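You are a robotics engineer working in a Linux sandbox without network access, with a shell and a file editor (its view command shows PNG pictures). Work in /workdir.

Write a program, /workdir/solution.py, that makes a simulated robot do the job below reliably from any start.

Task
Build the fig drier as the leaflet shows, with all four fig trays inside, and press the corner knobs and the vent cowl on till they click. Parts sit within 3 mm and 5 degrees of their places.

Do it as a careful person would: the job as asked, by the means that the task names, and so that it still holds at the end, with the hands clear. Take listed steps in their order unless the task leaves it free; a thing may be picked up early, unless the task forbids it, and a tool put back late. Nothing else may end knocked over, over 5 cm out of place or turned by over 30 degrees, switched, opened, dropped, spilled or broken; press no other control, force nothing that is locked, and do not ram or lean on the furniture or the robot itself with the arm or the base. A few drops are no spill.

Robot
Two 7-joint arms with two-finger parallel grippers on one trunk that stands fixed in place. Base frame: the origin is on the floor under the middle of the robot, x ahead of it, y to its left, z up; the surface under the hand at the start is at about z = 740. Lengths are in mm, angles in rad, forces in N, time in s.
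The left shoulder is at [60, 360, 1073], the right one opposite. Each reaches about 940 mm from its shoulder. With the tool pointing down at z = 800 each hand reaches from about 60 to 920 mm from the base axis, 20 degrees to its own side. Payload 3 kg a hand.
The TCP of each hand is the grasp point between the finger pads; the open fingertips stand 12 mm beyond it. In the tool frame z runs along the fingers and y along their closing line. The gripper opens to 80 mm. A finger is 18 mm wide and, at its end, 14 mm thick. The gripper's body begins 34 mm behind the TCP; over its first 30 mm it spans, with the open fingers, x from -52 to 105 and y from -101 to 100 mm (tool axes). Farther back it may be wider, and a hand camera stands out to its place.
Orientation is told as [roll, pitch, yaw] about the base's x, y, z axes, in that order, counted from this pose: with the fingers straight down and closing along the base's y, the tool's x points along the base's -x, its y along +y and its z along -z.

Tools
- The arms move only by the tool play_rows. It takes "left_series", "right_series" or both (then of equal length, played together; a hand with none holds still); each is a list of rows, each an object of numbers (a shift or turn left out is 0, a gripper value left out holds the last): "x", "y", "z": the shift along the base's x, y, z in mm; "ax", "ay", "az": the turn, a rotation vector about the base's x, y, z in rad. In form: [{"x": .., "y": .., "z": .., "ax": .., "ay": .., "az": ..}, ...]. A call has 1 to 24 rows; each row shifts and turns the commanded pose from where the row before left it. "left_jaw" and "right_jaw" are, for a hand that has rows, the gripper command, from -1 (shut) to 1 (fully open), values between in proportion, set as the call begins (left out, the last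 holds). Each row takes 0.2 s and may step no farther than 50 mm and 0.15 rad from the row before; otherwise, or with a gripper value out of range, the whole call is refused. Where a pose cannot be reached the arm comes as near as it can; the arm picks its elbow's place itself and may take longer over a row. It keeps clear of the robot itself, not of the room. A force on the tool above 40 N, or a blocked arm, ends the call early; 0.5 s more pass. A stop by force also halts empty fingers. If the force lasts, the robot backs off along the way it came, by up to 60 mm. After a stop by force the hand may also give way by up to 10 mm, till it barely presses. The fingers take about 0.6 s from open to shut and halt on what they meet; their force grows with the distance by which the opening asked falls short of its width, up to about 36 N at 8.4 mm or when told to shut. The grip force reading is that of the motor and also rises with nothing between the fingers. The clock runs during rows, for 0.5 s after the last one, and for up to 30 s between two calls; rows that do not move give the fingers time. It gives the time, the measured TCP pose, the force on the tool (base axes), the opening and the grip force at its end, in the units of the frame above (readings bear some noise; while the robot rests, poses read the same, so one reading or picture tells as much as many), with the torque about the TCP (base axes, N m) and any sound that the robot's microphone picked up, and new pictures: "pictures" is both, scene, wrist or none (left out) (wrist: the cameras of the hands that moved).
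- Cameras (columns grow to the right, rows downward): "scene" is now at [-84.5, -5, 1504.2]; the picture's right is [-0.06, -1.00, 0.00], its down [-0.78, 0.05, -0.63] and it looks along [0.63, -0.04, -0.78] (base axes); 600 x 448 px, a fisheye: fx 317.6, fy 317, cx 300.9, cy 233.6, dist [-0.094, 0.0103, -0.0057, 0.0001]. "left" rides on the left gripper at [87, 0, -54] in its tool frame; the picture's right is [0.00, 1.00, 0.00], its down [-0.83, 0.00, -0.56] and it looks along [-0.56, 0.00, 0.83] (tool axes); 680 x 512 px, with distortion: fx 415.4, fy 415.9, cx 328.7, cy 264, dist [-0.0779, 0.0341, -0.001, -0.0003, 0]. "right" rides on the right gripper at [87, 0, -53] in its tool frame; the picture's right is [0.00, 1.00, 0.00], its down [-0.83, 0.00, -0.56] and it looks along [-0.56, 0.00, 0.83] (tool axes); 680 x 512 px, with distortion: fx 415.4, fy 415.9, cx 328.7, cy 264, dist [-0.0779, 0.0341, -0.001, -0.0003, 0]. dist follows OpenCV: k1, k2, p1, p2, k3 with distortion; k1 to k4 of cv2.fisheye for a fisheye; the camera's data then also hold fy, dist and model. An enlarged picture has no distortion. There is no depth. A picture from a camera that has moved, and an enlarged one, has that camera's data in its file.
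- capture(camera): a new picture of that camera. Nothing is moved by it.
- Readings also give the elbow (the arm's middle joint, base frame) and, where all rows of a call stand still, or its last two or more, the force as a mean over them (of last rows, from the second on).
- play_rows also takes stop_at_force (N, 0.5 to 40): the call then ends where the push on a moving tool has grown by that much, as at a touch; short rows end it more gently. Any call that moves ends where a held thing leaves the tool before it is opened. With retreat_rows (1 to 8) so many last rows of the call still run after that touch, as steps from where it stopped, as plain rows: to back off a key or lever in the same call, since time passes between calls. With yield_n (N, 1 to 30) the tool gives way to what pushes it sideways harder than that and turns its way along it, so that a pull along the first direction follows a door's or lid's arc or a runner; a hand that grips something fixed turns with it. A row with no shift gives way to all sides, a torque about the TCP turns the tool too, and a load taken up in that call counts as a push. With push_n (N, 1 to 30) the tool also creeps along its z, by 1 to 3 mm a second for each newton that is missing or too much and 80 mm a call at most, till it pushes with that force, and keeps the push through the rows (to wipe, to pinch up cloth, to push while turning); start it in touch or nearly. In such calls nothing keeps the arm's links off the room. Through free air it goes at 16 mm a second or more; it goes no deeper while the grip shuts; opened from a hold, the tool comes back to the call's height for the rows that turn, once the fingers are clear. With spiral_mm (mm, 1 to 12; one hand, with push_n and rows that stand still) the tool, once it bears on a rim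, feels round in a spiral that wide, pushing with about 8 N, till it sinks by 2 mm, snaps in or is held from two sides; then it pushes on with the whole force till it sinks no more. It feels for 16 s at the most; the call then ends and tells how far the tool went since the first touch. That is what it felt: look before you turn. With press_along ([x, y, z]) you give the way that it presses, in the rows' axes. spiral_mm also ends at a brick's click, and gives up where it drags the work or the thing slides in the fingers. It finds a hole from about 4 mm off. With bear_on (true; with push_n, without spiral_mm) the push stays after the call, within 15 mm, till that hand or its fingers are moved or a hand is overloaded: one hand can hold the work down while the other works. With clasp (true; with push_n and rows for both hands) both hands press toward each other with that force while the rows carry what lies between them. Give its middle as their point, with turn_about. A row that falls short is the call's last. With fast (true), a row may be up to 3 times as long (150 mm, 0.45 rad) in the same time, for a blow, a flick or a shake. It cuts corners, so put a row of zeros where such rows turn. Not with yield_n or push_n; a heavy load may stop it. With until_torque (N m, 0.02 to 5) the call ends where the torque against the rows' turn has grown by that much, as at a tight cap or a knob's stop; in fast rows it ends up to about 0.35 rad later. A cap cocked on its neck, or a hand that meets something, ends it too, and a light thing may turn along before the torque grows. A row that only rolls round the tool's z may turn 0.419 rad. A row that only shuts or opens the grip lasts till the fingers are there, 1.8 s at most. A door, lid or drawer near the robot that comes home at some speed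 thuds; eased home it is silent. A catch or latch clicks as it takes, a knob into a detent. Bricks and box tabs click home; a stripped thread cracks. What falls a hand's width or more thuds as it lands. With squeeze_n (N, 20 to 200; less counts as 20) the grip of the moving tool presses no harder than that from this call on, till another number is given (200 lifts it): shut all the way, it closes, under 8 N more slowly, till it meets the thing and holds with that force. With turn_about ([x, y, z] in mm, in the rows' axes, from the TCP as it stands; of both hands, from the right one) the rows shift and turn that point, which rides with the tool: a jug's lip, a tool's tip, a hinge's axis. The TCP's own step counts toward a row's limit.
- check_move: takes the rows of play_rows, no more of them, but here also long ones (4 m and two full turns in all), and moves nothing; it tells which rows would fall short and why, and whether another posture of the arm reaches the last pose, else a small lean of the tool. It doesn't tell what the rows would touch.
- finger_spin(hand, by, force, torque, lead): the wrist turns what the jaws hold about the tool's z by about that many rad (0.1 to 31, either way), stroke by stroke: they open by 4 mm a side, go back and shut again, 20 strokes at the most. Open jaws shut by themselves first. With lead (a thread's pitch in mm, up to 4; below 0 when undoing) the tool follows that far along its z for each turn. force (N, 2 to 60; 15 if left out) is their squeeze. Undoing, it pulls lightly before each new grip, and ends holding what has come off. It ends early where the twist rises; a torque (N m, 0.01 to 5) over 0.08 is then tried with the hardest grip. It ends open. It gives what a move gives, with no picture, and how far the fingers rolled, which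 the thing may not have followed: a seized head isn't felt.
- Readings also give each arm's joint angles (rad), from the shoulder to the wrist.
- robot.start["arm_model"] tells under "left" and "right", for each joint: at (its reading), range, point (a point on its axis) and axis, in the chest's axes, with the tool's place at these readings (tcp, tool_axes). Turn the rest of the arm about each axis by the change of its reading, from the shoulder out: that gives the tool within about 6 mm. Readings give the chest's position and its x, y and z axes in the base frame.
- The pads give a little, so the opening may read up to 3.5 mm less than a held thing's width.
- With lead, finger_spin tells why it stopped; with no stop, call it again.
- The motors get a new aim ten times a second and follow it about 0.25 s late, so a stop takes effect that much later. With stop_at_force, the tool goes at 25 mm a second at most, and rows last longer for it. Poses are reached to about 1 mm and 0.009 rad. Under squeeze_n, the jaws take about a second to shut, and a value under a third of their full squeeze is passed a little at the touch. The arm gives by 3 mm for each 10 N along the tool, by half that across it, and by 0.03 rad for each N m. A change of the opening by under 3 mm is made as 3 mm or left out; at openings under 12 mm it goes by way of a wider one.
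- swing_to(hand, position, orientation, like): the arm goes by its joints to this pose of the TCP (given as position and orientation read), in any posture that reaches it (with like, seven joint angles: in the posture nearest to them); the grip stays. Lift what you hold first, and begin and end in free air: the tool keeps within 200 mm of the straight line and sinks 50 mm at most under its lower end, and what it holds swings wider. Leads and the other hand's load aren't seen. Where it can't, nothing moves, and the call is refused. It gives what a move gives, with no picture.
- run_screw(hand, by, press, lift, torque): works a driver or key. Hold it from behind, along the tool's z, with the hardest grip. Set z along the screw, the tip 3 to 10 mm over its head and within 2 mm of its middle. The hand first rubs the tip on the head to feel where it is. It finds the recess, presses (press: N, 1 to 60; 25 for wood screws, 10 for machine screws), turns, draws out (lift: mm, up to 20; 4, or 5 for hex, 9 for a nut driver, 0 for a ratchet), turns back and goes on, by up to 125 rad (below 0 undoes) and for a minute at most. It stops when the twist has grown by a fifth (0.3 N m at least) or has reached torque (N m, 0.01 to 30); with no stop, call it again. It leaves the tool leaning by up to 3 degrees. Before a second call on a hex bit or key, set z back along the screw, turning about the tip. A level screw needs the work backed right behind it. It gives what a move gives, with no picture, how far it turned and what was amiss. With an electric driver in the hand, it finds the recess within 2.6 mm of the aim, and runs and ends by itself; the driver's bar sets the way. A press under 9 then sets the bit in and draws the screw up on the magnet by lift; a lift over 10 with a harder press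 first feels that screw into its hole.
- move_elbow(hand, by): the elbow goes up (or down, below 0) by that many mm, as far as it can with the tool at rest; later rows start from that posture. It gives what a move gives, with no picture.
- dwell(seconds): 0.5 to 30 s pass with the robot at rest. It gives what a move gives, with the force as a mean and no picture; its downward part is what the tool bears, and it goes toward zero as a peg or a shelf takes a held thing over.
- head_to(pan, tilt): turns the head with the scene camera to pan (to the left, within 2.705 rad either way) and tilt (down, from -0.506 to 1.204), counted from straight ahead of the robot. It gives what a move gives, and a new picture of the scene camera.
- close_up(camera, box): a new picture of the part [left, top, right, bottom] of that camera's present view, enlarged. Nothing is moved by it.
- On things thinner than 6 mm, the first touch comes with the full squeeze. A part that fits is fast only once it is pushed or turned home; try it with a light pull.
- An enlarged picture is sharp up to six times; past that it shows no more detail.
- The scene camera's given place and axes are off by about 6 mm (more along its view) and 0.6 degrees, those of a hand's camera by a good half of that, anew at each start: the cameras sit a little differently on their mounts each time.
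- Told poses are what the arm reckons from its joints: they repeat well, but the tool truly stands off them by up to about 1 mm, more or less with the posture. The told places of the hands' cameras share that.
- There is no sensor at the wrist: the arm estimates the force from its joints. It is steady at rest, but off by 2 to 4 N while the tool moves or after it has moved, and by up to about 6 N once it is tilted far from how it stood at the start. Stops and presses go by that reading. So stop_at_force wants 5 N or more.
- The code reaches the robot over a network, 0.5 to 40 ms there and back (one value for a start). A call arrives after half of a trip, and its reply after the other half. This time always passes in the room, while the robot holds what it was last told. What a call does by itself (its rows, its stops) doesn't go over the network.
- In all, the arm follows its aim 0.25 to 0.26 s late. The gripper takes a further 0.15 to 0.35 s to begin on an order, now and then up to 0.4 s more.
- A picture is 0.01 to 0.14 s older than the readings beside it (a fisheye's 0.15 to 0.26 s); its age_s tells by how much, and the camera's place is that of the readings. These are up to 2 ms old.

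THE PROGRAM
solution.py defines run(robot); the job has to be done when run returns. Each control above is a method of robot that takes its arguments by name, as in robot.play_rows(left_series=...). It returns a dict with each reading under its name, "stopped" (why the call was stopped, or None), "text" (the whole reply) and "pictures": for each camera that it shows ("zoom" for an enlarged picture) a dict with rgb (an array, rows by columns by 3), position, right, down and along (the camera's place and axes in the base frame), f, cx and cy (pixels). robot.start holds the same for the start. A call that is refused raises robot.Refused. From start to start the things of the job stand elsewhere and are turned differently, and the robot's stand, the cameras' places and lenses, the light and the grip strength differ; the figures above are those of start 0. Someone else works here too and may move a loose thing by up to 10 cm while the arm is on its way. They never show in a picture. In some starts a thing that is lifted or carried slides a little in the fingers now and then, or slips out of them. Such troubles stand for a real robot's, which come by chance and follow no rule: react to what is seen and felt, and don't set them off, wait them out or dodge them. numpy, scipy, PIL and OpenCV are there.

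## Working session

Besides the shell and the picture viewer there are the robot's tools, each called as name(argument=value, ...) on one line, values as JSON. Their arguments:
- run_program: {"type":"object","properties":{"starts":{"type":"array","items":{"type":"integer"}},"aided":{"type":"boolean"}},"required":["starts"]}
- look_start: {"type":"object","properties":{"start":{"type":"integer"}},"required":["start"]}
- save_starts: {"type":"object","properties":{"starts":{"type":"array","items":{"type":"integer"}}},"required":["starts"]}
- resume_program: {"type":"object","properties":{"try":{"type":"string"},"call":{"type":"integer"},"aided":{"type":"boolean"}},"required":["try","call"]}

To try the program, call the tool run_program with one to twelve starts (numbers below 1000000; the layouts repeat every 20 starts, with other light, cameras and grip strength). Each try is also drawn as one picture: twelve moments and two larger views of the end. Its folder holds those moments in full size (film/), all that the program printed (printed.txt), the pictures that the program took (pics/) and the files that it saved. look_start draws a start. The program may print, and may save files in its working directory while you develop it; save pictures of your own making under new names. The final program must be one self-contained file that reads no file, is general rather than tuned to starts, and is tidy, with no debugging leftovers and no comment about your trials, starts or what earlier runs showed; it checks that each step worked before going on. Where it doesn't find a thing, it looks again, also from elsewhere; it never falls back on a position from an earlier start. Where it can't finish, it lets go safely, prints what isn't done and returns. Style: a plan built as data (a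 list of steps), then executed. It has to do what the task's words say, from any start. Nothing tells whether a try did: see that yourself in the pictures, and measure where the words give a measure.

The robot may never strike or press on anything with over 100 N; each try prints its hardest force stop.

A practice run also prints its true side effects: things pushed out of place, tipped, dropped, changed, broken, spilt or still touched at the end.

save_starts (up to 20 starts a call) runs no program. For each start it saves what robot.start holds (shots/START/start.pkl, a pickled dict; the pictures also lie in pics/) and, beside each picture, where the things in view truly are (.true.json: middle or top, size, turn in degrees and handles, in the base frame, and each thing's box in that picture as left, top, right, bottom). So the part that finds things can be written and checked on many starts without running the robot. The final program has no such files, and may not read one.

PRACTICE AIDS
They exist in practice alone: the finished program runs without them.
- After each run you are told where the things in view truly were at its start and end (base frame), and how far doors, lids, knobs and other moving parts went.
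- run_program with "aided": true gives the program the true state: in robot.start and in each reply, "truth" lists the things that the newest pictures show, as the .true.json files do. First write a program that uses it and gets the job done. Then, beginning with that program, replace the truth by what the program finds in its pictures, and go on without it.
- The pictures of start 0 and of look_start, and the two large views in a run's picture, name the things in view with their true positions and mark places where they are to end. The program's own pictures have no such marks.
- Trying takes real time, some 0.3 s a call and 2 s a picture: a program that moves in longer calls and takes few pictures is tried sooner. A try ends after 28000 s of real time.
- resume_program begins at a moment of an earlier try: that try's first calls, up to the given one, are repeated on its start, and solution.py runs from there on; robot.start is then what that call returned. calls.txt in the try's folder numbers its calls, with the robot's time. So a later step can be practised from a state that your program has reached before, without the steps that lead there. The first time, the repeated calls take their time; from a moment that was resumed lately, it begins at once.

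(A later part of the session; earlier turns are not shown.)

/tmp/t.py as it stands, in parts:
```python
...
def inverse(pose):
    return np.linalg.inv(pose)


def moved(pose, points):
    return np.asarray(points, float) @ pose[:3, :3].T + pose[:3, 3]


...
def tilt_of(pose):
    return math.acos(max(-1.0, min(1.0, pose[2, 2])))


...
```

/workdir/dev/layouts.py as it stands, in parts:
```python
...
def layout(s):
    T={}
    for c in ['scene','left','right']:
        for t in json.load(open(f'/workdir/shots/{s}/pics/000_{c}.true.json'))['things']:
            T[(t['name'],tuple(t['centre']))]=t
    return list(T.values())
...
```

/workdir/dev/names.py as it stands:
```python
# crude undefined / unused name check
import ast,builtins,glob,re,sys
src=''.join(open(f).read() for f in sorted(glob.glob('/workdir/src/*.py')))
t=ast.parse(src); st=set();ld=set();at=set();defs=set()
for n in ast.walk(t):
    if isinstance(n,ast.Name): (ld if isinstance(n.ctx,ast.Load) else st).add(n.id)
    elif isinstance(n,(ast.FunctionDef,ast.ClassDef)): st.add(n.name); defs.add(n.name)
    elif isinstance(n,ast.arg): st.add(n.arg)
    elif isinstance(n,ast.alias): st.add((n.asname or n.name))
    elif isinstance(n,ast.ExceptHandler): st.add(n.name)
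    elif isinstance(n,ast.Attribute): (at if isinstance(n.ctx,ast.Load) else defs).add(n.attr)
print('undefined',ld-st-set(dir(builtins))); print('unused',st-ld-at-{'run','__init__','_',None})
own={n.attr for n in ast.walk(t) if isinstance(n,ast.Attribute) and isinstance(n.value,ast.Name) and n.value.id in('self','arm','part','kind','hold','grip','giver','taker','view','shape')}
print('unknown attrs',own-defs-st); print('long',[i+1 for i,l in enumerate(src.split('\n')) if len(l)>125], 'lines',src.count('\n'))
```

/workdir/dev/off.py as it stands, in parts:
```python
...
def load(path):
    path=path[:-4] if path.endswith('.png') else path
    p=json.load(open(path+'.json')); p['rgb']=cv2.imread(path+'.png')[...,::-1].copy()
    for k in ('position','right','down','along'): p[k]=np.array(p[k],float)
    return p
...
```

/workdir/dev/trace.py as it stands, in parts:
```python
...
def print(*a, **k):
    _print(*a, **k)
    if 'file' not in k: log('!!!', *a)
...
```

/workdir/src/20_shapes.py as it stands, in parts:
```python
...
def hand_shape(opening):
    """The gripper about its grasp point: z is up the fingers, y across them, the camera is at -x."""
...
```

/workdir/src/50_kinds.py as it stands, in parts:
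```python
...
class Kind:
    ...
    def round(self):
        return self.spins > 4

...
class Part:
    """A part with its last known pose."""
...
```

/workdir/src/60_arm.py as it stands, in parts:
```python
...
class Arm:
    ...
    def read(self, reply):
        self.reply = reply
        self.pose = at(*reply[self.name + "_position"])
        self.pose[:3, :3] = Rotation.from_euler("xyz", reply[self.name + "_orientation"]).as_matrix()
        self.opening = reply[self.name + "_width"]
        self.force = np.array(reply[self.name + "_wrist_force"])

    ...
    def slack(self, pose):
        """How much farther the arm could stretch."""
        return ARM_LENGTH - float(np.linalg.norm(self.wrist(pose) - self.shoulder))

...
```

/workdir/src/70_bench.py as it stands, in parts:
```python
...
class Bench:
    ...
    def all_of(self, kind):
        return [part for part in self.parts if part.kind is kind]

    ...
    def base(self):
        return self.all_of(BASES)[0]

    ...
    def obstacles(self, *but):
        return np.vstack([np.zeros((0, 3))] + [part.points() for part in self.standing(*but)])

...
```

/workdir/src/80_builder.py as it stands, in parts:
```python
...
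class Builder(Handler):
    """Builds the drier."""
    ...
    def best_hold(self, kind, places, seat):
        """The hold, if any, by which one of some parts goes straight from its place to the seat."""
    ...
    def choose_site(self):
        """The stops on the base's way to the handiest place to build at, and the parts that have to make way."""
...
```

```bash
cd /workdir && cat src/80_builder.py src/90_plan.py
```

```text
# ---------------------------------------------------------------- the job

NUDGES = [(0.0, 0.0), (0.0, 0.0), (0.8, 0.0), (-0.8, 0.0), (0.0, 0.8), (0.0, -0.8)]
HINDRANCES = {KNOBS: 250, COWLS: 250, TRAYS: 250, ROOFS: 800}  # what it is worth, in mm of way, to leave them be


class Builder(Handler):
    """Builds the drier."""

    def __init__(self, robot):
        super().__init__(robot)
        self.measured = []

    # Getting ready

    def look_round(self):
        self.survey(self.head_views(), (ROOFS, BASES, RACKS, TRAYS))

    def calibrate(self, hand, kind):
        arm = getattr(self, hand)
        part = max(self.find(kind), key=lambda part: arm.slack(part.pose))
        if not self.visit(arm, part):
            raise Setback(f"the {kind.name} is not where it was")
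        self.calibrate_hand(arm, part)
        self.measured.append(part)

    def take_stock(self):
        self.table_z = float(np.mean([part.pose[2, 3] for part in self.measured]))
        self.survey(self.calibrate_head(self.head_views(), self.measured), ON_TABLE)
        points = self.obstacles()
        self.known_area = np.array([points[:, :2].min(0), points[:, :2].max(0)])

    # Getting a part into a hand that can bring it to its seat

    def placings(self, arm, kind, seat, grip, spare=6.0, base=None):
        """The poses on the base, each with its way in, by which the arm can seat a part that it holds by this grip."""
        if not grip.seats or kind is TRAYS and arm is self.right:
            return
        base = self.base.pose if base is None else base
        found = [(pose, entry) for pose in ([seat] if kind is TRAYS else kind.spun(seat)) for entry in kind.entries
                 if all(arm.reaches(base @ pose @ shift @ grip.pose, spare) for shift in (entry[0], entry[-1], kind.last))]
        for pose, entry in sorted(found, key=lambda placing: arm.strain(base @ placing[0] @ placing[1][0] @ grip.pose)):
            if tilt_of(grip.pose) < 0.05 or self.is_clear(arm, base @ pose @ grip.pose, grip.opening, self.obstacles()):
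                yield pose, entry

    def best_hold(self, kind, places, seat):
        """The hold, if any, by which one of some parts goes straight from its place to the seat."""
        options = []
        for arm, grip in itertools.product(self.arms, kind.grips):
            for pose, _ in itertools.islice(self.placings(arm, kind, seat, grip), 1):
                strain = arm.strain(self.base.pose @ pose @ grip.pose)
                options += [(strain + self.cost(hold) + 0.05 * apart(place, self.base.pose), hold)
                            for part, place in places.items() for hold in self.holds(arm, part, place, [grip])]
        return next((hold for _, hold in sorted(options, key=lambda option: option[0]) if self.is_open(hold)), None)

    def routes(self, giver, kind, held, seat, passes):
        """Hand-overs (grip, pose) that bring a part to a hand that can seat it, at once or by a further one."""
        for grip in (grip for grip in kind.grips if not grip.pinch and grip.cost <= 100):
            if any(self.placings(giver.mate, kind, seat, grip)) if passes == 1 else not grip.seats:
                poses = self.meetings(giver, kind, held, grip)
                if poses and (passes == 1 or any(self.routes(giver.mate, kind, grip.pose, seat, 1))):
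                    yield from ((grip, pose) for pose in poses[:4])

    def pass_on(self, arm, seat):
        """Hands the held part over toward a hand that can seat it; returns whether there was a way."""
        self.withdraw(arm.mate, arm.mate.rest)
        for passes in (1, 2):
            for grip, pose in self.routes(arm, arm.load.kind, inverse(arm.lie), seat, passes):
                if arm.can_turn_to(pose @ inverse(arm.lie)) and arm.mate.can_turn_to(pose @ grip.pose):
                    self.hand_over(arm, grip, pose)
                    return True
        return False

    def bring_nearer(self, part, seat):
        """Moves a part on toward a pose from which it can go to the seat; returns whether there was a way."""
        kind = part.kind
        if kind.marks:
            return self.shift(part, (spot for spot in self.free_spots(part, [self.base.pose])
                                     if self.best_hold(kind, {part: spot}, seat)))
        for hold in self.all_holds(part):
            if self.is_open(hold) and any(any(self.routes(hold.arm, kind, hold.grip.pose, seat, passes)) for passes in (1, 2)):
                self.pick(hold)
                return True
        return False

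    def fetch(self, kind, seat):
        """Picks up a part for the seat or brings one nearer. One that has strayed goes first."""
        for stray in (True, False):
            parts = [part for part in self.find(kind) if part.stray == stray]
            hold = parts and self.best_hold(kind, {part: part.pose for part in parts}, seat)
            if hold:
                self.pick(hold)
            if hold or any(self.bring_nearer(part, seat) for part in parts):
                return
        raise Setback(f"no {kind.name} can be reached")

    def take(self, kind, seat):
        """Returns an arm that holds a part for this seat."""
        for _ in range(10):
            arm = self.left if self.left.load else self.right
            if not arm.load:
                self.fetch(kind, seat)
            elif any(self.placings(arm, kind, seat, arm.grip, 2)):
                return arm
            elif kind.marks or not self.pass_on(arm, seat):
                self.put_back(arm)
        raise Setback(f"no {kind.name} could be taken")

    # The base

    def is_workable(self, base, spare):
        """Whether the arms reach all that they have to build on a base in this pose."""
        jobs = [(FRAMES, NEAR_SEAT), (FRAMES, FAR_SEAT), (SCREENS, BACK_SEAT), (SCREENS, FRONT_SEAT),
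                (TRAYS, TRAY_SEATS[0]), (TRAYS, TRAY_SEATS[-1]), (ROOFS, ROOF_SEAT)]
        return all(any(any(self.placings(self.left if kind is TRAYS else self.right, kind, seat, grip, spare, base))
                       for grip in kind.grips[:2]) for kind, seat in jobs)

    def track(self, *stops):
        """The base's poses on its way through these stops."""
        return [at(*(share * (end - start)[:3, 3])) @ start
                for start, end in zip((self.base.pose, *stops), stops) for share in np.linspace(0, 1, 9)]

    def in_the_way(self, stops, spare):
        backs = [inverse(pose) for pose in self.track(*stops)]
        found = []
        for part in self.standing(self.base):
            if part.holder is not self.base and any(apart(part.pose, stop) < 300 for stop in (self.base.pose, *stops)):
                points = moved(part.pose, part.kind.shape.points[::4])
                gaps = [BASE.gap(moved(back, points)) for back in backs]
                if min(gaps) < min(spare, gaps[0] - 1) or gaps[-1] < part.kind.room + spare - 8:
                    found.append(part)
        return found

    def choose_site(self):
        """The stops on the base's way to the handiest place to build at, and the parts that have to make way."""
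        base, options = self.base.pose, []
        edge = self.known_area[0, 0] + base[0, 3] - self.base.points()[:, 0].min()
        for x, y in itertools.product(np.arange(edge - 30, 760, 10), base[1, 3] + np.arange(-120, 121, 10)):
            site = at(x, y, base[2, 3], yaw_of(base))
            beyond = sum(self.right.slack(site @ raised(seat, 30)) < 15 for seat in KNOB_SEATS)
            cost = apart(site, base) + 5 * max(0.0, edge - x) + 50 * beyond
            options += [(cost, [site]), (cost + 60, [at(base[0, 3] - x) @ site, site])]
        best = (math.inf, None, [])
        for cost, stops in sorted(options, key=lambda option: option[0]):
            if cost < best[0] and self.is_workable(stops[-1], 22):
                hindrances = self.in_the_way(stops, 12)
                cost += sum(HINDRANCES.get(part.kind, math.inf) for part in hindrances)
                if cost < best[0]:
                    best = (cost, stops, hindrances)
        if best[1] is None:
            raise Setback("there is no room to build the drier")
        return best[1:]

    def clear_site(self, landmark=None):
        """Looks at the base, or at a part on it, and moves away what is in its way; returns the stops on that way."""
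        self.empty_hands()
        for _ in range(10):
            base, = self.find(BASES)
            if self.visit(max(self.arms, key=lambda arm: arm.slack(base.pose)), landmark or base):
                stops, hindrances = self.choose_site()
                if not hindrances:
                    self.building = True
                    return stops
                if not self.shift(hindrances[0], self.free_spots(hindrances[0], self.track(*stops))):
                    raise Setback(f"there is no room for the {hindrances[0].kind.name}")
        raise Setback("the way for the base cannot be cleared")

    def draw_base(self, frame, stop):
        """Takes hold of a side frame that is pegged into the base and slides the base to the stop by it."""
        holds = (hold for hold in self.all_holds(frame) if hold.grip.seats and self.is_open(hold)
                 and hold.arm.reaches(stop @ frame.seat @ hold.grip.pose))
        hold = next(holds, None)
        if hold is None:
            raise Setback("the base cannot be reached")
        arm = hold.arm
        arm.set_jaws(hold.grip.opening)
        self.travel(arm, backed(hold.hand, 35))
        self.close_on(arm, frame, hold.grip)
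        start = arm.pose
        try:
            arm.feel((*(stop - self.base.pose)[:2, 3], 0), 15, stride=5)
            arm.let_go()
        finally:
            self.put_at(self.base, at(*(arm.pose - start)[:2, 3]) @ self.base.pose)
        arm.lift(35)
        self.measure(arm, frame)

    def site_base(self, seat):
        """Draws the base, by the side frame in this seat, to where the arms reach all of the drier."""
        for count in range(6):
            frame = self.build_in(FRAMES, seat, Builder.stand_in)
            stops = self.clear_site(frame)
            if apart(stops[-1], self.base.pose) < (30 if count else 5) and self.is_workable(self.base.pose, 12) \
                    and not self.in_the_way([self.base.pose], 4):
                return
            self.draw_base(frame, stops[0])
        raise Setback("the base is not within reach")

    # Putting a part in

    def line_up(self, arm, seat):
        """Brings the held part before its seat and measures both; returns its pose on the base and its way in."""
        kind = arm.load.kind
        for _ in range(5):
            pose, entry = next(self.placings(arm, kind, seat, arm.grip, 2), (None, None))
            if pose is None:
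                raise Setback(f"the {kind.name} cannot be brought to its place")
            start = pose @ at(*entry[0][:3, 3]) @ kind.hover
            goal = self.base.pose @ start @ inverse(arm.lie)
            self.travel(arm, goal if apart(arm.pose, goal) < 30 else self.overhead(arm, goal))
            offset = (self.measure(arm, arm.load) - start)[:3, 3]
            if np.linalg.norm(offset[:2]) < 8 and offset[2] < 40:
                return pose, entry
        raise Setback(f"the {kind.name} cannot be lined up")

    def engage(self, arm, seat):
        """Brings the held part some way into its seat; returns the pose on the base that it is to have."""
        for nudge in NUDGES:
            pose, entry = self.line_up(arm, seat)
            way = [self.base.pose @ at(*nudge) @ pose @ shift @ inverse(arm.lie) for shift in entry]
            arm.settle(way[0], arm.lie[:3, 3])
            arm.move(*way[1:], start=way[0], stride=3.0 if arm.load.kind is TRAYS else 1.5, stop_at_force=10)
            error = step_of(inverse(pose @ entry[-1]) @ self.measure(arm, arm.load))
            if np.linalg.norm(error[:2]) < 4 and error[2] < 2.5 and np.linalg.norm(error[3:5]) < 0.04:
                return pose
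            back = self.shift_to(arm, pose @ entry[0] @ at(y=22)) if arm.load.kind is TRAYS else (0, 0, 15)
            arm.go(at(*back) @ arm.pose, stride=8)
        raise Setback(f"the {arm.load.kind.name} does not go in")

    def shift_to(self, arm, pose):
        """The shift that takes the held part to a pose on the base."""
        return (self.base.pose @ pose - arm.held())[:3, 3]

    def stand_in(self, arm, seat):
        """Lowers a side frame, a screen or the roof into its seat and lets go."""
        part, pose = arm.load, self.engage(arm, seat)
        for _ in range(4):
            if part.kind is SCREENS:
                arm.settle(raised(self.base.pose @ pose, -self.shift_to(arm, pose)[2]) @ inverse(arm.lie))
            above_trays = self.base.pose[2, 3] + TRAY_SEATS[-1][2, 3] + TRAY_HEIGHT + FINGERTIP + 3
            depth = self.shift_to(arm, pose)[2] - 1.0
            if seat is FRONT_SEAT:
                depth = max(depth, above_trays - arm.pose[2, 3])
            if not arm.feel((0, 0, depth), 10, stride=4):
                break
            self.measure(arm, part)
            if self.lacks(part, seat) < 5:
                break
        else:
            arm.go(self.overhead(arm, arm.pose), stride=10)
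            raise Setback(f"the {part.kind.name} jams")
        arm.let_go().pose = self.base.pose @ pose
        arm.lift(30)
        self.measure(arm, part)

    def slide_in(self, arm, seat):
        """Slides a tray in on its runners as far as the hand goes and lets go."""
        self.engage(arm, seat)
        if arm.feel(self.shift_to(arm, raised(seat @ TRAYS.last, 4)), 8, stride=5):
            if np.linalg.norm(self.shift_to(arm, seat @ TRAYS.last)) > 8:
                arm.go(at(*self.shift_to(arm, seat @ TRAYS.entries[0][0] @ at(y=22))) @ arm.pose, stride=10)
                raise Setback("the tray catches on the frames")
        arm.feel((0, 0, self.shift_to(arm, seat)[2]), 6, stride=1.5)
        part = arm.let_go()
        part.pose = self.base.pose @ seat @ at(y=(inverse(self.base.pose) @ part.pose)[1, 3])
        arm.lift(18)
        arm.go(self.behind_tray(seat, self.lacks(part, seat) + 8, 18), stride=20)

    def set_on(self, arm, seat):
        """Sets a knob on its peg or the cowl in its collar and lets go."""
        arm.clicked = False
        pose = self.engage(arm, seat)
        arm.feel((0, 0, self.shift_to(arm, pose)[2] + 1.0), 6, stride=1.5)
        part = arm.let_go()
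        part.pose, part.clicked = self.base.pose @ raised(pose, 2), arm.clicked
        arm.go(backed(arm.pose, 30), stride=10)

    # Bringing it home

    def seating(self, part, seat):
        """Of the poses on the base in which a part fills the seat, the one nearest to its own."""
        return min(part.kind.spun(seat), key=lambda pose: misfit_of(self.base.pose @ pose, part.pose)[1])

    def lacks(self, part, seat):
        """How far a part still has to go into the seat; without end if it is not on its way in."""
        kind, on_base, pose = part.kind, inverse(self.base.pose) @ part.pose, self.seating(part, seat)
        x, y, z = moved(on_base, kind.top) - moved(pose, kind.top)
        across, along, most = (z, y, 60) if kind is TRAYS else (y, z, 12)
        straight = tilt_of(on_base) < 0.15 if kind.round else misfit_of(on_base, pose)[1] < 0.08
        return along if straight and math.hypot(x, across) < 4 and -4 < along < most else math.inf

    def behind_tray(self, seat, distance, height=0.0):
        """The left hand's pose with the back of an open finger at a tray that stands out this far."""
        poses = [self.base.pose @ seat @ at(0, distance + TRAY_DEPTH / 2 + FINGER_BACK, TRAY_HEIGHT + height, yaw)
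                 for yaw in (0, math.pi)]
        return min(poses, key=lambda pose: abs(self.left.roll(pose)))

    def push_tray(self, part, seat, beyond):
        """Pushes a tray that lies on its runners to the middle, or a little beyond."""
        arm, out = self.left, self.lacks(part, seat)
        self.travel(arm, self.behind_tray(seat, out + 8, 18))
        arm.set_jaws(80)
        arm.settle(self.behind_tray(seat, out + 6))
        arm.feel((self.behind_tray(seat, -beyond) - arm.pose)[:3, 3], 8, stride=4)
        reached = (arm.pose - self.behind_tray(seat, 0))[:3, 3] @ self.base.pose[:3, 1]
        arm.go(self.behind_tray(seat, reached + 5), self.behind_tray(seat, reached + 5, 60), stride=15)
        part.pose = self.base.pose @ seat @ at(y=max(reached, 0.0))
        self.measure(arm, part)

    def press_on(self, part):
        """Presses the shut fingertips on the top of a part: firmly where it is to click."""
        top, points = moved(part.pose, part.kind.top), self.obstacles(part)
        options = [(arm, at(*top, yaw_of(arm.pose) + turn) @ pitched(lean) @ at(-7 * np.sign(lean), 0, FINGERTIP + 4))
                   for arm in self.arms for turn in turns(12) for lean in (0, 0.15, -0.15, 0.3, -0.3)]
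        for arm, pose in sorted(options, key=lambda option: 200 * tilt_of(option[1])
                                + misfit_of(option[1], option[0].pose) @ (1, 50)):
            if arm.reaches(raised(pose, 15), 3) and self.is_clear(arm, pose, 0, points):
                break
        else:
            raise Setback(f"the {part.kind.name} cannot be reached")
        self.travel(arm, raised(pose, 12))
        arm.set_jaws(0)
        arm.settle(raised(pose, 6))
        arm.feel((0, 0, -25), 6, stride=2)
        arm.lift(arm.press(28 if part.kind.round else 8) + 25)
        part.clicked = part.kind.round and arm.clicked
        if not part.clicked:
            arm.set_jaws(80)
            self.measure(arm, part)

    def build_in(self, kind, seat, put_in):
        """Puts a part in its seat, unless it is there already, brings it home and returns it."""
        self.find(kind)
        part = next((part for part in self.standing() if part.kind is kind and not part.doubts
                     and self.lacks(part, seat) < math.inf), None)
        if part is None:
            arm = self.take(kind, seat)
            part = arm.load
            put_in(self, arm, seat)
        for count in range(4):
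            lack = self.lacks(part, seat)
            if part.clicked or ((count > 1 and lack < 0.8) if kind.round else lack < 1.7):
                part.holder, part.seat = self.base, self.seating(part, seat)
                part.pose = self.base.pose @ part.seat
                return part
            if lack == math.inf:
                break
            self.push_tray(part, seat, 0.3 + 1.2 * count) if kind is TRAYS else self.press_on(part)
        part.stray, part.doubts = True, 1
        raise Setback(f"the {kind.name} does not sit in its place")

    def empty_hands(self):
        for arm in self.arms:
            if arm.load:
                self.put_back(arm)

    def finish(self):
        self.empty_hands()
        self.park()


# ---------------------------------------------------------------- the plan

TRIES = 6
CLEAR_AWAY = ("take the hands clear", Builder.finish)
PLAN = [
    ("find the parts", Builder.look_round),
    ("calibrate the right hand's camera", Builder.calibrate, "right", ROOFS),
    ("calibrate the left hand's camera", Builder.calibrate, "left", TRAYS),
    ("take stock of the parts", Builder.take_stock),
    ("clear a place to build at", Builder.clear_site),
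    ("peg the nearer side frame into the base", Builder.build_in, FRAMES, NEAR_SEAT, Builder.stand_in),
    ("draw the base within reach", Builder.site_base, NEAR_SEAT),
    ("peg the other side frame into the base", Builder.build_in, FRAMES, FAR_SEAT, Builder.stand_in),
    ("slide the back screen down", Builder.build_in, SCREENS, BACK_SEAT, Builder.stand_in),
    *((f"slide fig tray {number} in", Builder.build_in, TRAYS, seat, Builder.slide_in)
      for number, seat in enumerate(TRAY_SEATS, 1)),
    ("slide the front screen down", Builder.build_in, SCREENS, FRONT_SEAT, Builder.stand_in),
    ("set the roof on the pegs", Builder.build_in, ROOFS, ROOF_SEAT, Builder.stand_in),
    *((f"press corner knob {number} on till it clicks", Builder.build_in, KNOBS, seat, Builder.set_on)
      for number, seat in enumerate(KNOB_SEATS, 1)),
    ("press the vent cowl on till it clicks", Builder.build_in, COWLS, COWL_SEAT, Builder.set_on),
    CLEAR_AWAY,
]


def carry_out(builder, name, action, *arguments):
    """Tries a step a few times; returns whether it was done."""
    for _ in range(TRIES):
        try:
            action(builder, *arguments)
            return True
        except (Setback, builder.robot.Refused) as trouble:
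            print(f"{name}: {trouble}")
    return False


def run(robot):
    builder = Builder(robot)
    for number, step in enumerate(PLAN):
        if not carry_out(builder, *step):
            carry_out(builder, *CLEAR_AWAY)
            print("Not done: " + "; ".join(name for name, *_ in PLAN[number:]))
            return
    print("The fig drier is built.")
```

```bash
cd /workdir && cat dev/trace.py dev/layouts.py dev/hd.py dev/sum.sh dev/lc.sh dev/lg.sh dev/sub.py; ls dev runs
```

```text
# ======================= development tracer (never part of the final program)
import pickle, os, sys, traceback, time as _time
np.set_printoptions(precision=2, suppress=True, linewidth=200)
_L = open('log.txt', 'w')
_S = dict(calls=0, pics=0, truth={}, last=None, builder=None)
def log(*a):
    print(_S['calls'], *a, file=_L); _L.flush()
def six(T):
    s = step_of(T); return np.r_[s[:3], np.degrees(s[3:])]
def who(n=2, k=2):
    f = sys._getframe(n); out = []
    while f and len(out) < k:
        if f.f_code.co_name not in ('play', 'move', 'call', '<lambda>', 'wrapped_', '<listcomp>', 'fit', '_fit', '<genexpr>', 'go', 'lift'): out.append(f.f_code.co_name)
        f = f.f_back
    return '<'.join(out)
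class Spy:
    def __init__(s, r): s.r = r; s.start = r.start; s.Refused = r.Refused
    def __getattr__(s, name):
        def call(**k):
            r = getattr(s.r, name)(**k); _S['calls'] += 1
            if r.get('truth'): _S['last'] = r['truth']
            if name != 'play_rows' and r.get('heard'): log(name, 'HEARD', r['heard'])
            if name == 'close_up': _S.setdefault('shots', []).append({k: v for k, v in r['pictures']['zoom'].items() if k != 'rgb'})
            if name == 'play_rows':
                h = 'left' if 'left_series' in k else 'right'; rows = k[h + '_series']
                d = np.array([sum(q.get(c, 0) for q in rows) for c in 'xyz'])
                extra = [l for l in r['text'].split('\n') if l.split(':')[0] not in r] + ([('HEARD', r['heard'])] if r.get('heard') else [])
                log(who(), h[0], f"t{r['clock']}", len(rows), np.round(d, 1), '->', r[h + '_position'], r[h + '_orientation'], 'F', r[h + '_wrist_force'], 'w', r[h + '_width'], ('STOP ' + ('touch ' + r['stopped'][11:17] if 'as much as was asked' in r['stopped'] else r['stopped'][:200])) if r['stopped'] else '', extra or '')
            return r
        return call
def draw(sights, poses, tag):
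    ims = {}
    for (view, shape, blockers), pose in zip(sights, poses):
        im = ims.setdefault(id(view), np.ascontiguousarray(np.asarray(view.picture['rgb'], np.uint8)[..., ::-1])); t = Trace(view, shape, pose, blockers, 0.6)
        for p, a in zip(t.pixels, t.agreement()): cv2.circle(im, tuple(np.round(p * 8).astype(int)), 7, (0, 255, 0) if a > .3 else (255, 0, 255), -1, cv2.LINE_AA, 3)
    for i, im in enumerate(ims.values()): cv2.imwrite(f"o{_S['calls']:04d}_{tag}{i}.jpg", im[::-1, ::-1] if im.shape[1] == 680 else im, [cv2.IMWRITE_JPEG_QUALITY, 85])
_adjust, _fit0 = adjust, fit
def name_of(shape): return next((k for k, v in globals().items() if v is shape and k.isupper()), 'DRIER')
def near_truth(shape, pose):
    n = {'BASE': 'drier base', 'DRIER': 'drier base', 'ROOF': 'drier roof', 'TRAY': 'fig tray', 'KNOB': 'corner knob', 'COWL': 'vent cowl', 'FRAME': 'side frame', 'SCREEN': 'fly screen'}.get(name_of(shape))
    T = [t for t in _S['last'] or [] if t['name'] == n]
    if not T: return ''
    c = moved(pose, (6.5, 0, 0)) if n == 'side frame' else pose[:3, 3]
    t = min(T, key=lambda t: np.linalg.norm(c - (*t['centre'][:2], t['foot_top_z'][0])))
    return f"true {t['centre'][:2]} z{t['foot_top_z'][0]} yaw{t['yaw']} tilt{t['tilt']}"
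def _fit(views, shape, guess, spread, blockers=(), reaches=COARSE, starts=(None,)):
    pose, q = _fit0(views, shape, guess, spread, blockers, reaches, starts)
    w = who(1, 2)
    if _S.get('fits') is not None: _S['fits'].append((pose, q))
    elif 'enter' not in w and 'locate' not in w and 'scan' not in w:
        log('  fit', w, name_of(shape), f'q={q:.2f}', fmt(six(pose)), 'd', fmt(six(inverse(guess) @ pose)), near_truth(shape, pose))
        if len(views) == 1 and 'calibrate' not in w: draw([(views[0], shape, blockers)], [pose], name_of(shape))
    return pose, q
fmt = lambda v: '[' + ' '.join(f'{x:.1f}' for x in v) + ']'
def report(w, sights, place, u, tr, n=1):
    k = 1 if len(sights) > 1 else 0; P = place(u); U = u.reshape(-1, 6) * [1, 1, 1, 57.3, 57.3, 57.3]
    log('  adj', w, name_of(sights[k][1]), f'n{n} q', ' '.join(f'{agreement_of([t]):.2f}' for t in tr), *map(fmt, U[:2]), 'at', fmt(six(P[k])), *(['rel', fmt(six(inverse(P[0]) @ P[1]))] if k else []), near_truth(sights[k][1], P[k]))
    draw(sights, P, 'm_' + name_of(sights[k][1]))
def adjust_(sights, place, spread, reaches=COARSE, start=None):
    u, tr = _adjust(sights, place, spread, reaches, start)
    w = sys._getframe(1).f_code.co_name
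    if w == 'attempt':
        P = place(u); _S.setdefault('attempts', []).append((sights, lambda u, P=P: P, u, tr))
    elif w not in ('fit', '<listcomp>'): report(who(2, 1), sights, place, u, tr)
    return u, tr
fit, adjust = _fit, adjust_
_KINDS = {k.name: k for k in (*ON_TABLE, FRAMES, SCREENS)}
_GRIPS = {id(g): (k.name, i) for k in _KINDS.values() for i, g in enumerate(k.grips)}
import io
class Pk(pickle.Pickler):
    def persistent_id(s, x):
        if isinstance(x, Kind): return ('kind', x.name)
        if isinstance(x, Grip) and id(x) in _GRIPS: return ('grip', *_GRIPS[id(x)])
        if isinstance(x, Spy): return ('robot',)
        if isinstance(x, View): return ('view', {**x.picture, 'rgb': None})
        if isinstance(x, dict) and 'pictures' in x: return ('reply', {k: v for k, v in x.items() if k != 'pictures'})
        if isinstance(x, type) and x.__name__ in ('Part', 'Arm', 'Builder', 'Grip'): return ('cls', x.__name__)
class Un(pickle.Unpickler):
    def persistent_load(s, p):
        if p[0] == 'kind': return _KINDS[p[1]]
        if p[0] == 'grip': return _KINDS[p[1]].grips[p[2]]
        if p[0] == 'robot': return s.robot
        if p[0] == 'view': return View({**p[1], 'rgb': np.zeros((512, 680, 3), np.uint8)})
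        return p[1] if p[0] == 'reply' else globals()[p[1]]
def frozen(x):
    f = io.BytesIO(); Pk(f).dump(x); return f.getvalue()
def thawed(data, robot=None):
    u = Un(io.BytesIO(data)); u.robot = robot; return u.load()
def dump(b, number, name=None): open(name or f'state{number:02d}.pkl', 'wb').write(frozen((b, number, _S['calls'])))
_measure = Scout.measure
def measure(self, arm, part):
    st = dict(state=frozen((self, arm, part)), calls=_S['calls']); _S['shots'] = st['shots'] = []
    _S['attempts'] = A = []; out = None; w = who(2, 1)
    try:
        out = _measure(self, arm, part); return out
    finally:
        if A:
            key = (lambda a: -agreement_of(a[3][1::2])) if out is None else (lambda a: np.abs(inverse(a[1](0)[0]) @ a[1](0)[1] - out).sum())
            report(w, *min(A, key=key), n=len(A))
        st['truth'] = _S['last']; pickle.dump(st, open('measures.pkl', 'ab')); _S['shots'] = []
Scout.measure = measure
def pack(views): return [dict(pic={**v.picture, 'rgb': cv2.imencode('.png', np.asarray(v.picture['rgb'], np.uint8))[1]}, err=inverse(v.told) @ v.pose, hands=[(s.boxes, p) for s, p in v.hands]) for v in views]
def unpack(L): return [View({**d['pic'], 'rgb': cv2.imdecode(d['pic']['rgb'], 1)}, d['err'], [(Shape(meshes=s), p) for s, p in d['hands']]) for d in L]
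_around, _inspect, _recover = Scout.views_around, Scout.inspect, Scout.recover
def views_around(self, point, radius):
    c = _S['calls']; views = _S['views'] = _around(self, point, radius); f = sys._getframe(1)
    pickle.dump(dict(state=frozen((self, f.f_locals['part'])), views=pack(views), point=point, guess=f.f_locals.get('guess'), truth=_S['last']), open(f"{'hunt' if radius > 250 else 'insp'}{_S['calls']:04d}.pkl", 'wb'))
    log('  views', f.f_code.co_name, len(views), 'from call', c, fmt(point)); return views
def inspect(self, part, guesses):
    _S['fits'] = F = []; t = _time.time(); ok = _inspect(self, part, guesses); _S['fits'] = None
    F.sort(key=lambda r: -r[1]); k = part.kind
    log('!!! inspect', k.name, ok, 'q', fmt([100 * r[1] for r in F[:4]]), 'mid', fmt(moved(F[0][0], k.middle)), 'tilt %.0f' % np.degrees(tilt_of(part.pose if ok else F[0][0])), near_truth(k.shape, at(*moved(F[0][0], k.middle))), f'{_time.time() - t:.0f}s')
    draw([(v, k.shape, self.blockers(part, F[0][0])) for v in _S['views']], [F[0][0]] * 9, 'insp')
    return ok
def recover(self, part):
    dump(self, _S['step'], f"lost{_S['calls']:04d}.pkl"); _recover(self, part); dump(self, _S['step'], f"found{_S['calls']:04d}.pkl")
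Scout.views_around, Scout.inspect, Scout.recover = views_around, inspect, recover
_close, _play = Handler.close_on, Arm.play
def close_on(self, arm, part, grip):
    log('  grip', arm.name, part.kind.name, _GRIPS.get(id(grip), (0, 'rough'))[1], 'pinch' * grip.pinch, 'tilt %.2f' % tilt_of(part.pose @ grip.pose))
    first = not part.stray; _close(self, arm, part, grip)
    if DROPS and first and _S['rng'].random() < DROPS.get(part.kind.name.split()[1], 0) and _S.setdefault('drops', 0) < DROPS['most']:
        _S['drop'] = int(_S['rng'].integers(*DROPS['rows']))
def play(self, rows, **options):
    n = _S.get('drop')
    if n is None or not self.load: _S['drop'] = n if self.mate.load else None; return _play(self, rows, **options)
    if n >= len(rows) or options: _S['drop'] = max(0, n - len(rows)); return _play(self, rows, **options)
    _S['drop'] = None; _S['drops'] += 1
    if n: _play(self, rows[:n])
    log('!!! harness opens the jaws', self.load.kind.name, fmt(self.held()[:3, 3]))
    self.read(self.robot.play_rows(**{self.name + '_series': rows[n:n + 2], self.name + '_jaw': (self.grip.width + 12) / 40 - 1}))
    self.read(self.robot.dwell(seconds=1.0)); self.load.lost = True
    raise Setback(f"the {self.let_go().kind.name} was dropped by the harness")
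Handler.close_on, Arm.play = close_on, play
def restore(robot, path):
    b, number, _S['calls'] = thawed(open(path, 'rb').read(), robot); return b, number
_locate = Scout.locate
def locate(self, arm, holder):
    old = holder.pose; _S['fits'] = F = []
    try: _locate(self, arm, holder)
    finally: _S['fits'] = None; log('  locate', holder.kind.name, fmt([100 * r[1] for r in F]), fmt(six(holder.pose)), 'd', fmt(six(inverse(old) @ holder.pose)))
Scout.locate = locate
_print = print
def print(*a, **k):
    _print(*a, **k)
    if 'file' not in k: log('!!!', *a)
def run(robot):
    robot = Spy(robot); t0 = _time.time()
    _S['rng'] = np.random.default_rng(int(np.asarray(robot.start['pictures']['left']['rgb']).sum() if 'left' in robot.start.get('pictures', {}) else 0) + SEED)
    builder, first = restore(robot, RESUME) if RESUME else (Builder(robot), 0)
    try:
        for number, step in list(enumerate(PLAN))[first:]:
            _S['step'] = number; dump(builder, number); log('=====', number, step[0], f'{_time.time() - t0:.0f}s')
            if number >= STOP: break
            ok = carry_out(builder, *step)
            if number in (0, 3):
                for p in builder.parts: log('   part', p.kind.name, six(p.pose)[[0, 1, 2, 5]], near_truth(p.kind.shape, p.pose))
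                log('   mounts', six(builder.left.mount_error), six(builder.right.mount_error), six(builder.head_error))
            if not ok:
                print('FAILED at', number, step[0]); break
        else: print('built')
    except Exception:
        print(traceback.format_exc()[-900:])
import json,numpy as np,cv2
def layout(s):
    T={}
    for c in ['scene','left','right']:
        for t in json.load(open(f'/workdir/shots/{s}/pics/000_{c}.true.json'))['things']:
            T[(t['name'],tuple(t['centre']))]=t
    return list(T.values())
if __name__=='__main__':
    k=0.27
    tiles=[]
    for s in range(20):
        im=np.full((170,360,3),255,np.uint8)
        P=lambda x,y:(int((680-y)*k),int((1050-x)*k))
        for sy in (360,-360): cv2.circle(im,P(60,sy),int(800*k),(200,200,255),1)
        for t in layout(s):
            a=np.radians(t['yaw']);R=np.array([[np.cos(a),-np.sin(a)],[np.sin(a),np.cos(a)]])
            c=np.array([[1,1],[1,-1],[-1,-1],[-1,1]])*np.array(t['size'][:2])/2@R.T+t['centre'][:2]
            col={'drier base':(0,80,160),'drier roof':(0,0,255),'fig tray':(0,160,200),'fly screen':(0,160,0)}.get(t['name'],(0,0,0))
            cv2.polylines(im,[np.array([P(*p) for p in c])],True,col,1)
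        cv2.putText(im,str(s),(3,14),0,0.5,(0,0,0),1);cv2.rectangle(im,(0,0),(359,169),(128,128,128))
        tiles.append(im)
    cv2.imwrite('/workdir/pics/m.png',np.vstack([np.hstack(tiles[i:i+4]) for i in range(0,20,4)]))
exec(open('/workdir/dev/off.py').read())
import os,time;os.chdir('/tmp');exec(open('/workdir/dev/trace.py').read())
fit,adjust=_fit0,_adjust
def pk(path):
    d=pickle.load(open(glob.glob('/workdir/runs/'+path+'*')[0],'rb'));d['b'],d['part']=thawed(d['state']);d['views']=unpack(d['views']);return d
#!/bin/bash
# sum.sh runprefix : one line per run plus setbacks
for d in /workdir/runs/$1*; do echo "== $(basename $d) $(grep '=====' $d/log.txt | tail -1)"; grep -E '!!!|STOP stopped|HEARD' $d/log.txt | grep -v "'snap')\]" | sed -E 's/^([0-9]+ [^ ]+) .*(STOP|HEARD)/\1 \2/' | cut -c1-${W:-200} | head -${N:-12}; done
#!/bin/bash
# lc.sh run fromcall tocall [grep]
awk -v a=$2 -v b=$3 '$1>=a && $1<=b' /workdir/runs/$1*/log.txt | grep -E "${4:-.}" | sed -E 's/\] F \[/ F[/; s/, / /g; s/ +/ /g; s/stopped in //; s/; the commanded pose.*//' | cut -c1-${W:-210}
#!/bin/bash
# lg.sh run from to [grep]
sed -n "/===== $2 /,/===== $3 /p" /workdir/runs/$1*/log.txt | grep -E "${4:-.}" | sed -E 's/\] F \[/ F[/; s/, / /g; s/ +/ /g; s/ t[0-9.]+ / /' | cut -c1-${W:-230}
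def sub(p,*pairs):
    p='/workdir/'+p;s=open(p).read()
    for a,b in pairs:
        assert s.count(a)==1,(p,a,s.count(a))
        s=s.replace(a,b)
    open(p,'w').write(s)
def between(p,a,b,new):
    p='/workdir/'+p;s=open(p).read();assert s.count(a)==1,(a,s.count(a));i=s.index(a);j=s.index(b,i) if b else len(s)
    open(p,'w').write(s[:i]+new+s[j:])
dev:
base0.py
c1.py
cal.pkl
exp.py
f1.py
hd.py
layouts.py
lc.sh
lg.sh
m1.py
m2.py
m3.py
meas.py
mk.sh
mont.py
mt.py
mx.sh
names.py
o1.py
o2.py
o3.py
off.py
r1.py
r2.py
r3.py
r4.py
sub.py
sum.sh
trace.py
x_pinch.py

runs:
002_start1
003_start0
004_start0
005_start0
006_start0
007_start0
007_start1
007_start10
007_start12
007_start17
007_start9
008_start10
009_start0
010_start0
011_start0
012_start0
013_start0
014_start0
015_start0
015_start1
015_start2
015_start3
015_start4
015_start5
015_start6
015_start7
016_start5
017_start2
017_start8
018_start8
019_start8
020_start8
021_start8
022_start10
022_start11
022_start12
022_start13
022_start2
022_start9
023_start13
024_start13
025_start13
```

```bash
cd /workdir && cat dev/off.py | head -40; cat > dev/n1.py <<'EOF'
exec(open('/workdir/dev/off.py').read())
import sys; sys.path.insert(0,'/workdir/dev')
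from layouts import layout
import pickle,time
class R: pass
def world(s):
    r=R(); r.start=pickle.load(open(f'/workdir/shots/{s}/start.pkl','rb')); r.check_move=lambda **k:{'text':''}
    b=Builder(r); K={k.name:k for k in ON_TABLE}
    L=layout(s)
    for t in L:
        if t['name'] in K:
            pose=at(*t['centre'][:2],740,np.radians(t['yaw']))
            if K[t['name']] is BASES and pose[1,1]<pose[0,1]: pose=pose@at(yaw=math.pi)
            b.parts.append(Part(K[t['name']],pose))
    return b,L
if __name__=='__main__':
    b,L=world(0)
    for t in L: print(t['name'],t['centre'],t['yaw'],t['size'])
EOF
python3 dev/n1.py
```

```text
import glob,json,sys
for f in sorted(glob.glob('/workdir/src/*.py')): exec(compile(open(f).read(),f,'exec'))
np.set_printoptions(precision=2,suppress=True,linewidth=170)
def load(path):
    path=path[:-4] if path.endswith('.png') else path
    p=json.load(open(path+'.json')); p['rgb']=cv2.imread(path+'.png')[...,::-1].copy()
    for k in ('position','right','down','along'): p[k]=np.array(p[k],float)
    return p
def overlay(view,items,flip=True):
    im=np.clip(view.image,0,255).astype(np.uint8)[...,::-1].copy()
    for it in items:
        t=Trace(view,it[0],it[1],it[2] if len(it)>2 else (),0.6)
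        for p,a in zip(t.pixels,t.agreement()): cv2.circle(im,tuple(np.round(p*8).astype(int)),9,(0,255,0) if a>.3 else (255,0,255),-1,cv2.LINE_AA,3)
    return cv2.resize(im[::-1,::-1] if flip else im,(680,512))
def save(ims,path='/workdir/pics/m.png',cols=2,sc=1):
    ims=list(ims)
    while len(ims)%cols: ims.append(0*ims[0])
    cv2.imwrite(path,cv2.resize(np.vstack([np.hstack(ims[i:i+cols]) for i in range(0,len(ims),cols)]),None,fx=sc,fy=sc,interpolation=cv2.INTER_AREA))
def six(T): return np.r_[T[:3,3],np.degrees(Rotation.from_matrix(T[:3,:3]).as_rotvec())]
drier base [759.0, -65.0, 749.0] 7.0 [216.0, 180.0, 18.0]
side frame [835.0, -236.0, 835.0] 90.0 [29.0, 160.0, 174.0]
side frame [835.0, -384.0, 835.0] -90.0 [29.0, 160.0, 174.0]
fly screen [835.0, -280.0, 815.0] 0.0 [154.0, 8.0, 140.0]
fly screen [835.0, -330.0, 815.0] 0.0 [154.0, 8.0, 140.0]
fig tray [616.0, 154.0, 749.0] -85.0 [140.0, 121.0, 18.0]
fig tray [615.0, 377.0, 749.0] 173.0 [140.0, 121.0, 18.0]
fig tray [798.0, 152.0, 749.0] 106.0 [140.0, 121.0, 18.0]
fig tray [828.0, 343.0, 749.0] -160.0 [140.0, 121.0, 18.0]
drier roof [623.0, -284.0, 752.0] -89.0 [200.0, 166.0, 24.0]
corner knob [552.0, -106.0, 750.0] -34.0 [22.0, 22.0, 20.0]
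corner knob [921.0, -467.0, 750.0] 43.0 [22.0, 22.0, 20.0]
corner knob [580.0, -500.0, 750.0] 2.0 [22.0, 22.0, 20.0]
corner knob [827.0, -459.0, 750.0] 3.0 [22.0, 22.0, 20.0]
vent cowl [624.0, -561.0, 758.0] 54.0 [42.0, 42.0, 36.0]
```

```bash
cd /workdir && cat > dev/n2.py <<'EOF'
exec(open('/workdir/dev/n1.py').read().split("if __name__")[0])
def full(s):
    b,L=world(s)
    sc=[t for t in L if t['name']=='fly screen']; fr=[t for t in L if t['name']=='side frame']
    c=np.mean([t['centre'][:2] for t in sc],0)
    d=np.subtract(sc[0]['centre'][:2],sc[1]['centre'][:2]); yaw=math.atan2(d[1],d[0])
    cands=[at(*c,740,yaw+t) for t in (0,math.pi)]
    def err(p): return sum(min(np.linalg.norm(moved(p@s_,(6.5,0,0))[:2]-t['centre'][:2]) for t in fr) for s_ in FRAMES_IN_RACK)
    pose=min(cands,key=err); rack=Part(RACKS,pose); b.parts.append(rack)
    b.parts+=[Part(FRAMES,pose@s_,rack,s_) for s_ in FRAMES_IN_RACK]+[Part(SCREENS,pose@s_,rack,s_) for s_ in SCREENS_IN_RACK]
    P=b.obstacles(); b.known_area=np.array([P[:,:2].min(0),P[:,:2].max(0)])
    return b
if __name__=='__main__':
  for s in range(20):
    b=full(s); t=time.time()
    print(s,'base',six(b.base.pose)[[0,1,5]],len(b.parts),end=' | ')
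    try:
        stops,hin=b.choose_site()
    except Setback as e: print(e); continue
    print('stops',[tuple(np.round(p[:2,3]-b.base.pose[:2,3])) for p in stops],[h.kind.name for h in hin],end=' | ')
    h=b.best_hold(FRAMES,{p:p.pose for p in b.all_of(FRAMES)},NEAR_SEAT)
    if h is None: print('NO HOLD'); continue
    print('hold',h.arm.name,FRAMES.grips.index(h.grip),'tilt %.2f'%tilt_of(h.grip.pose),'slack %.0f'%h.arm.slack(h.hand), 'seat slack %.0f'%h.arm.slack(b.base.pose@NEAR_SEAT@at(z=17)@h.grip.pose),'%.1fs'%(time.time()-t))
EOF
python3 dev/n2.py
```

```text
0 base [759. -65.   7.] 16 | stops [(np.float64(-83.0), np.float64(0.0))] ['corner knob'] | hold right 1 tilt 0.00 slack 40 seat slack 133 1.5s
1 base [789. -79.   0.] 15 | stops [(np.float64(-116.0), np.float64(0.0))] ['fig tray'] | hold right 1 tilt 0.00 slack 40 seat slack 109 2.0s
2 base [748. -75.   2.] 16 | stops [(np.float64(-45.0), np.float64(0.0))] [] | hold right 1 tilt 0.00 slack 40 seat slack 146 0.3s
3 base [716. -26.  -1.] 16 | stops [(np.float64(-53.0), np.float64(50.0))] [] | hold right 1 tilt 0.00 slack 30 seat slack 152 0.6s
4 base [813. -26.  93.] 16 | stops [(np.float64(-138.0), np.float64(-30.0))] ['corner knob'] | hold right 0 tilt 0.00 slack 50 seat slack 27 1.4s
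5 base [709.   5.  85.] 16 | stops [(np.float64(-77.0), np.float64(0.0))] ['corner knob'] | hold right 0 tilt 0.00 slack 51 seat slack 122 1.4s
6 base [651.  92.  91.] 16 | stops [(np.float64(-48.0), np.float64(0.0))] [] | hold right 0 tilt 0.00 slack 42 seat slack 125 0.5s
7 base [786.  49.  -8.] 16 | stops [(np.float64(-131.0), np.float64(-10.0))] [] | hold right 1 tilt 0.00 slack 17 seat slack 50 0.3s
8 base [802. -10.  89.] 16 | stops [(np.float64(-147.0), np.float64(-10.0))] [] | hold right 0 tilt 0.00 slack 51 seat slack 37 0.2s
9 base [865. -41.  -1.] 16 | stops [(np.float64(0.0), np.float64(50.0)), (np.float64(-238.0), np.float64(50.0))] ['fig tray', 'fig tray'] | hold right 1 tilt 0.00 slack 30 seat slack 25 2.0s
10 base [791. 110.  -4.] 16 | stops [(np.float64(-152.0), np.float64(-50.0))] [] | hold right 9 tilt 0.10 slack 20 seat slack 28 0.2s
11 base [779.  99.  93.] 16 | stops [(np.float64(-168.0), np.float64(-20.0))] [] | hold right 0 tilt 0.00 slack 42 seat slack 9 0.4s
12 base [792.  -1.  89.] 15 | stops [(np.float64(-144.0), np.float64(-10.0))] ['fig tray'] | hold right 0 tilt 0.00 slack 51 seat slack 43 1.3s
13 base [767.  49.  94.] 16 | stops [(np.float64(-142.0), np.float64(-20.0))] ['corner knob'] | hold right 0 tilt 0.00 slack 48 seat slack 40 1.0s
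14 base [777.  44.  -1.] 16 | stops [(np.float64(-143.0), np.float64(-40.0))] [] | hold right 1 tilt 0.00 slack 17 seat slack 64 0.2s
15 base [771.  49.  91.] 16 | stops [(np.float64(-128.0), np.float64(-10.0))] ['corner knob'] | hold right 0 tilt 0.00 slack 48 seat slack 40 1.0s
16 base [698. 100.   5.] 15 | stops [(np.float64(-70.0), np.float64(-20.0))] ['corner knob'] | hold right 9 tilt 0.10 slack 20 seat slack 112 0.7s
17 base [814. 107.  89.] 16 | stops [(np.float64(-216.0), np.float64(0.0))] ['fig tray', 'corner knob'] | hold right 16 tilt 0.20 slack 82 seat slack 15 0.7s
18 base [793.  50.  -0.] 16 | stops [(np.float64(-139.0), np.float64(0.0))] ['fig tray'] | hold right 1 tilt 0.00 slack 17 seat slack 48 0.9s
19 base [669. -55.  90.] 16 | stops [(np.float64(2.0), np.float64(0.0))] [] | hold right 0 tilt 0.00 slack 50 seat slack 176 0.2s
```

```bash
cd /workdir && cat > dev/n3.py <<'EOF'
exec(open('/workdir/dev/off.py').read())
for k in (FRAMES,SCREENS,TRAYS,ROOFS,KNOBS,COWLS):
    bad=[]
    for i,g in enumerate(k.grips):
        h=hand_shape(g.opening); P=moved(inverse(g.pose),k.shape.skin)
        d=min(np.max(np.maximum(lo-P,P-hi),axis=1).min() for lo,hi in h.boxes[6:])
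        f=min(np.max(np.maximum(lo-P,P-hi),axis=1).min() for lo,hi in h.boxes[:6])
        if d<4 or f<1: bad.append((i,g.seats,round(tilt_of(g.pose),2),round(d,1),round(f,1)))
    print(k.name,len(k.grips),[tuple(map(float,x)) for x in bad])
EOF
python3 dev/n3.py; python3 dev/names.py
```

```text
side frame 84 [(24.0, 1.0, 0.3, 2.2, 7.0), (25.0, 1.0, 0.3, 2.2, 7.0), (32.0, 1.0, 0.4, -1.5, 7.0), (33.0, 1.0, 0.4, -1.5, 7.0), (40.0, 0.0, 0.5, -4.9, 7.0), (41.0, 0.0, 0.5, -4.9, 7.0), (42.0, 0.0, 0.5, 2.7, 7.0), (43.0, 0.0, 0.5, 2.7, 7.0), (52.0, 0.0, 1.57, 41.5, 0.5), (53.0, 0.0, 1.57, 41.5, 0.5), (54.0, 0.0, 1.57, 41.5, 0.5), (55.0, 0.0, 1.57, 41.5, 0.5), (56.0, 0.0, 1.57, 41.5, 0.5), (57.0, 0.0, 1.57, 41.5, 0.5), (58.0, 0.0, 1.57, 41.5, 0.5), (59.0, 0.0, 1.57, 41.5, 0.5), (60.0, 0.0, 1.57, 41.5, 0.5), (61.0, 0.0, 1.57, 41.5, 0.5), (62.0, 0.0, 1.57, 41.5, 0.5), (63.0, 0.0, 1.57, 41.5, 0.5), (64.0, 0.0, 1.57, 41.5, 0.5), (65.0, 0.0, 1.57, 41.5, 0.5)]
fly screen 98 [(60.0, 0.0, 0.5, 1.7, 11.0), (61.0, 0.0, 0.5, 1.7, 11.0), (78.0, 0.0, 1.57, 43.5, 1.0), (79.0, 0.0, 1.57, 43.5, 1.0), (84.0, 0.0, 1.57, 43.5, 1.0), (85.0, 0.0, 1.57, 43.5, 1.0), (86.0, 0.0, 1.57, 43.5, 1.0), (87.0, 0.0, 1.57, 43.5, 1.0), (90.0, 0.0, 1.57, 43.5, 1.0), (91.0, 0.0, 1.57, 43.5, 1.0), (94.0, 0.0, 1.57, 43.5, 1.0), (95.0, 0.0, 1.57, 43.5, 1.0)]
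fig tray 44 [(42.0, 0.0, 0.5, 0.6, 3.9)]
drier roof 22 [(20.0, 0.0, 0.5, 3.4, 3.4)]
corner knob 42 []
vent cowl 42 []
undefined set()
unused set()
unknown attrs set()
long [1201, 1457, 1689] lines 2013
```

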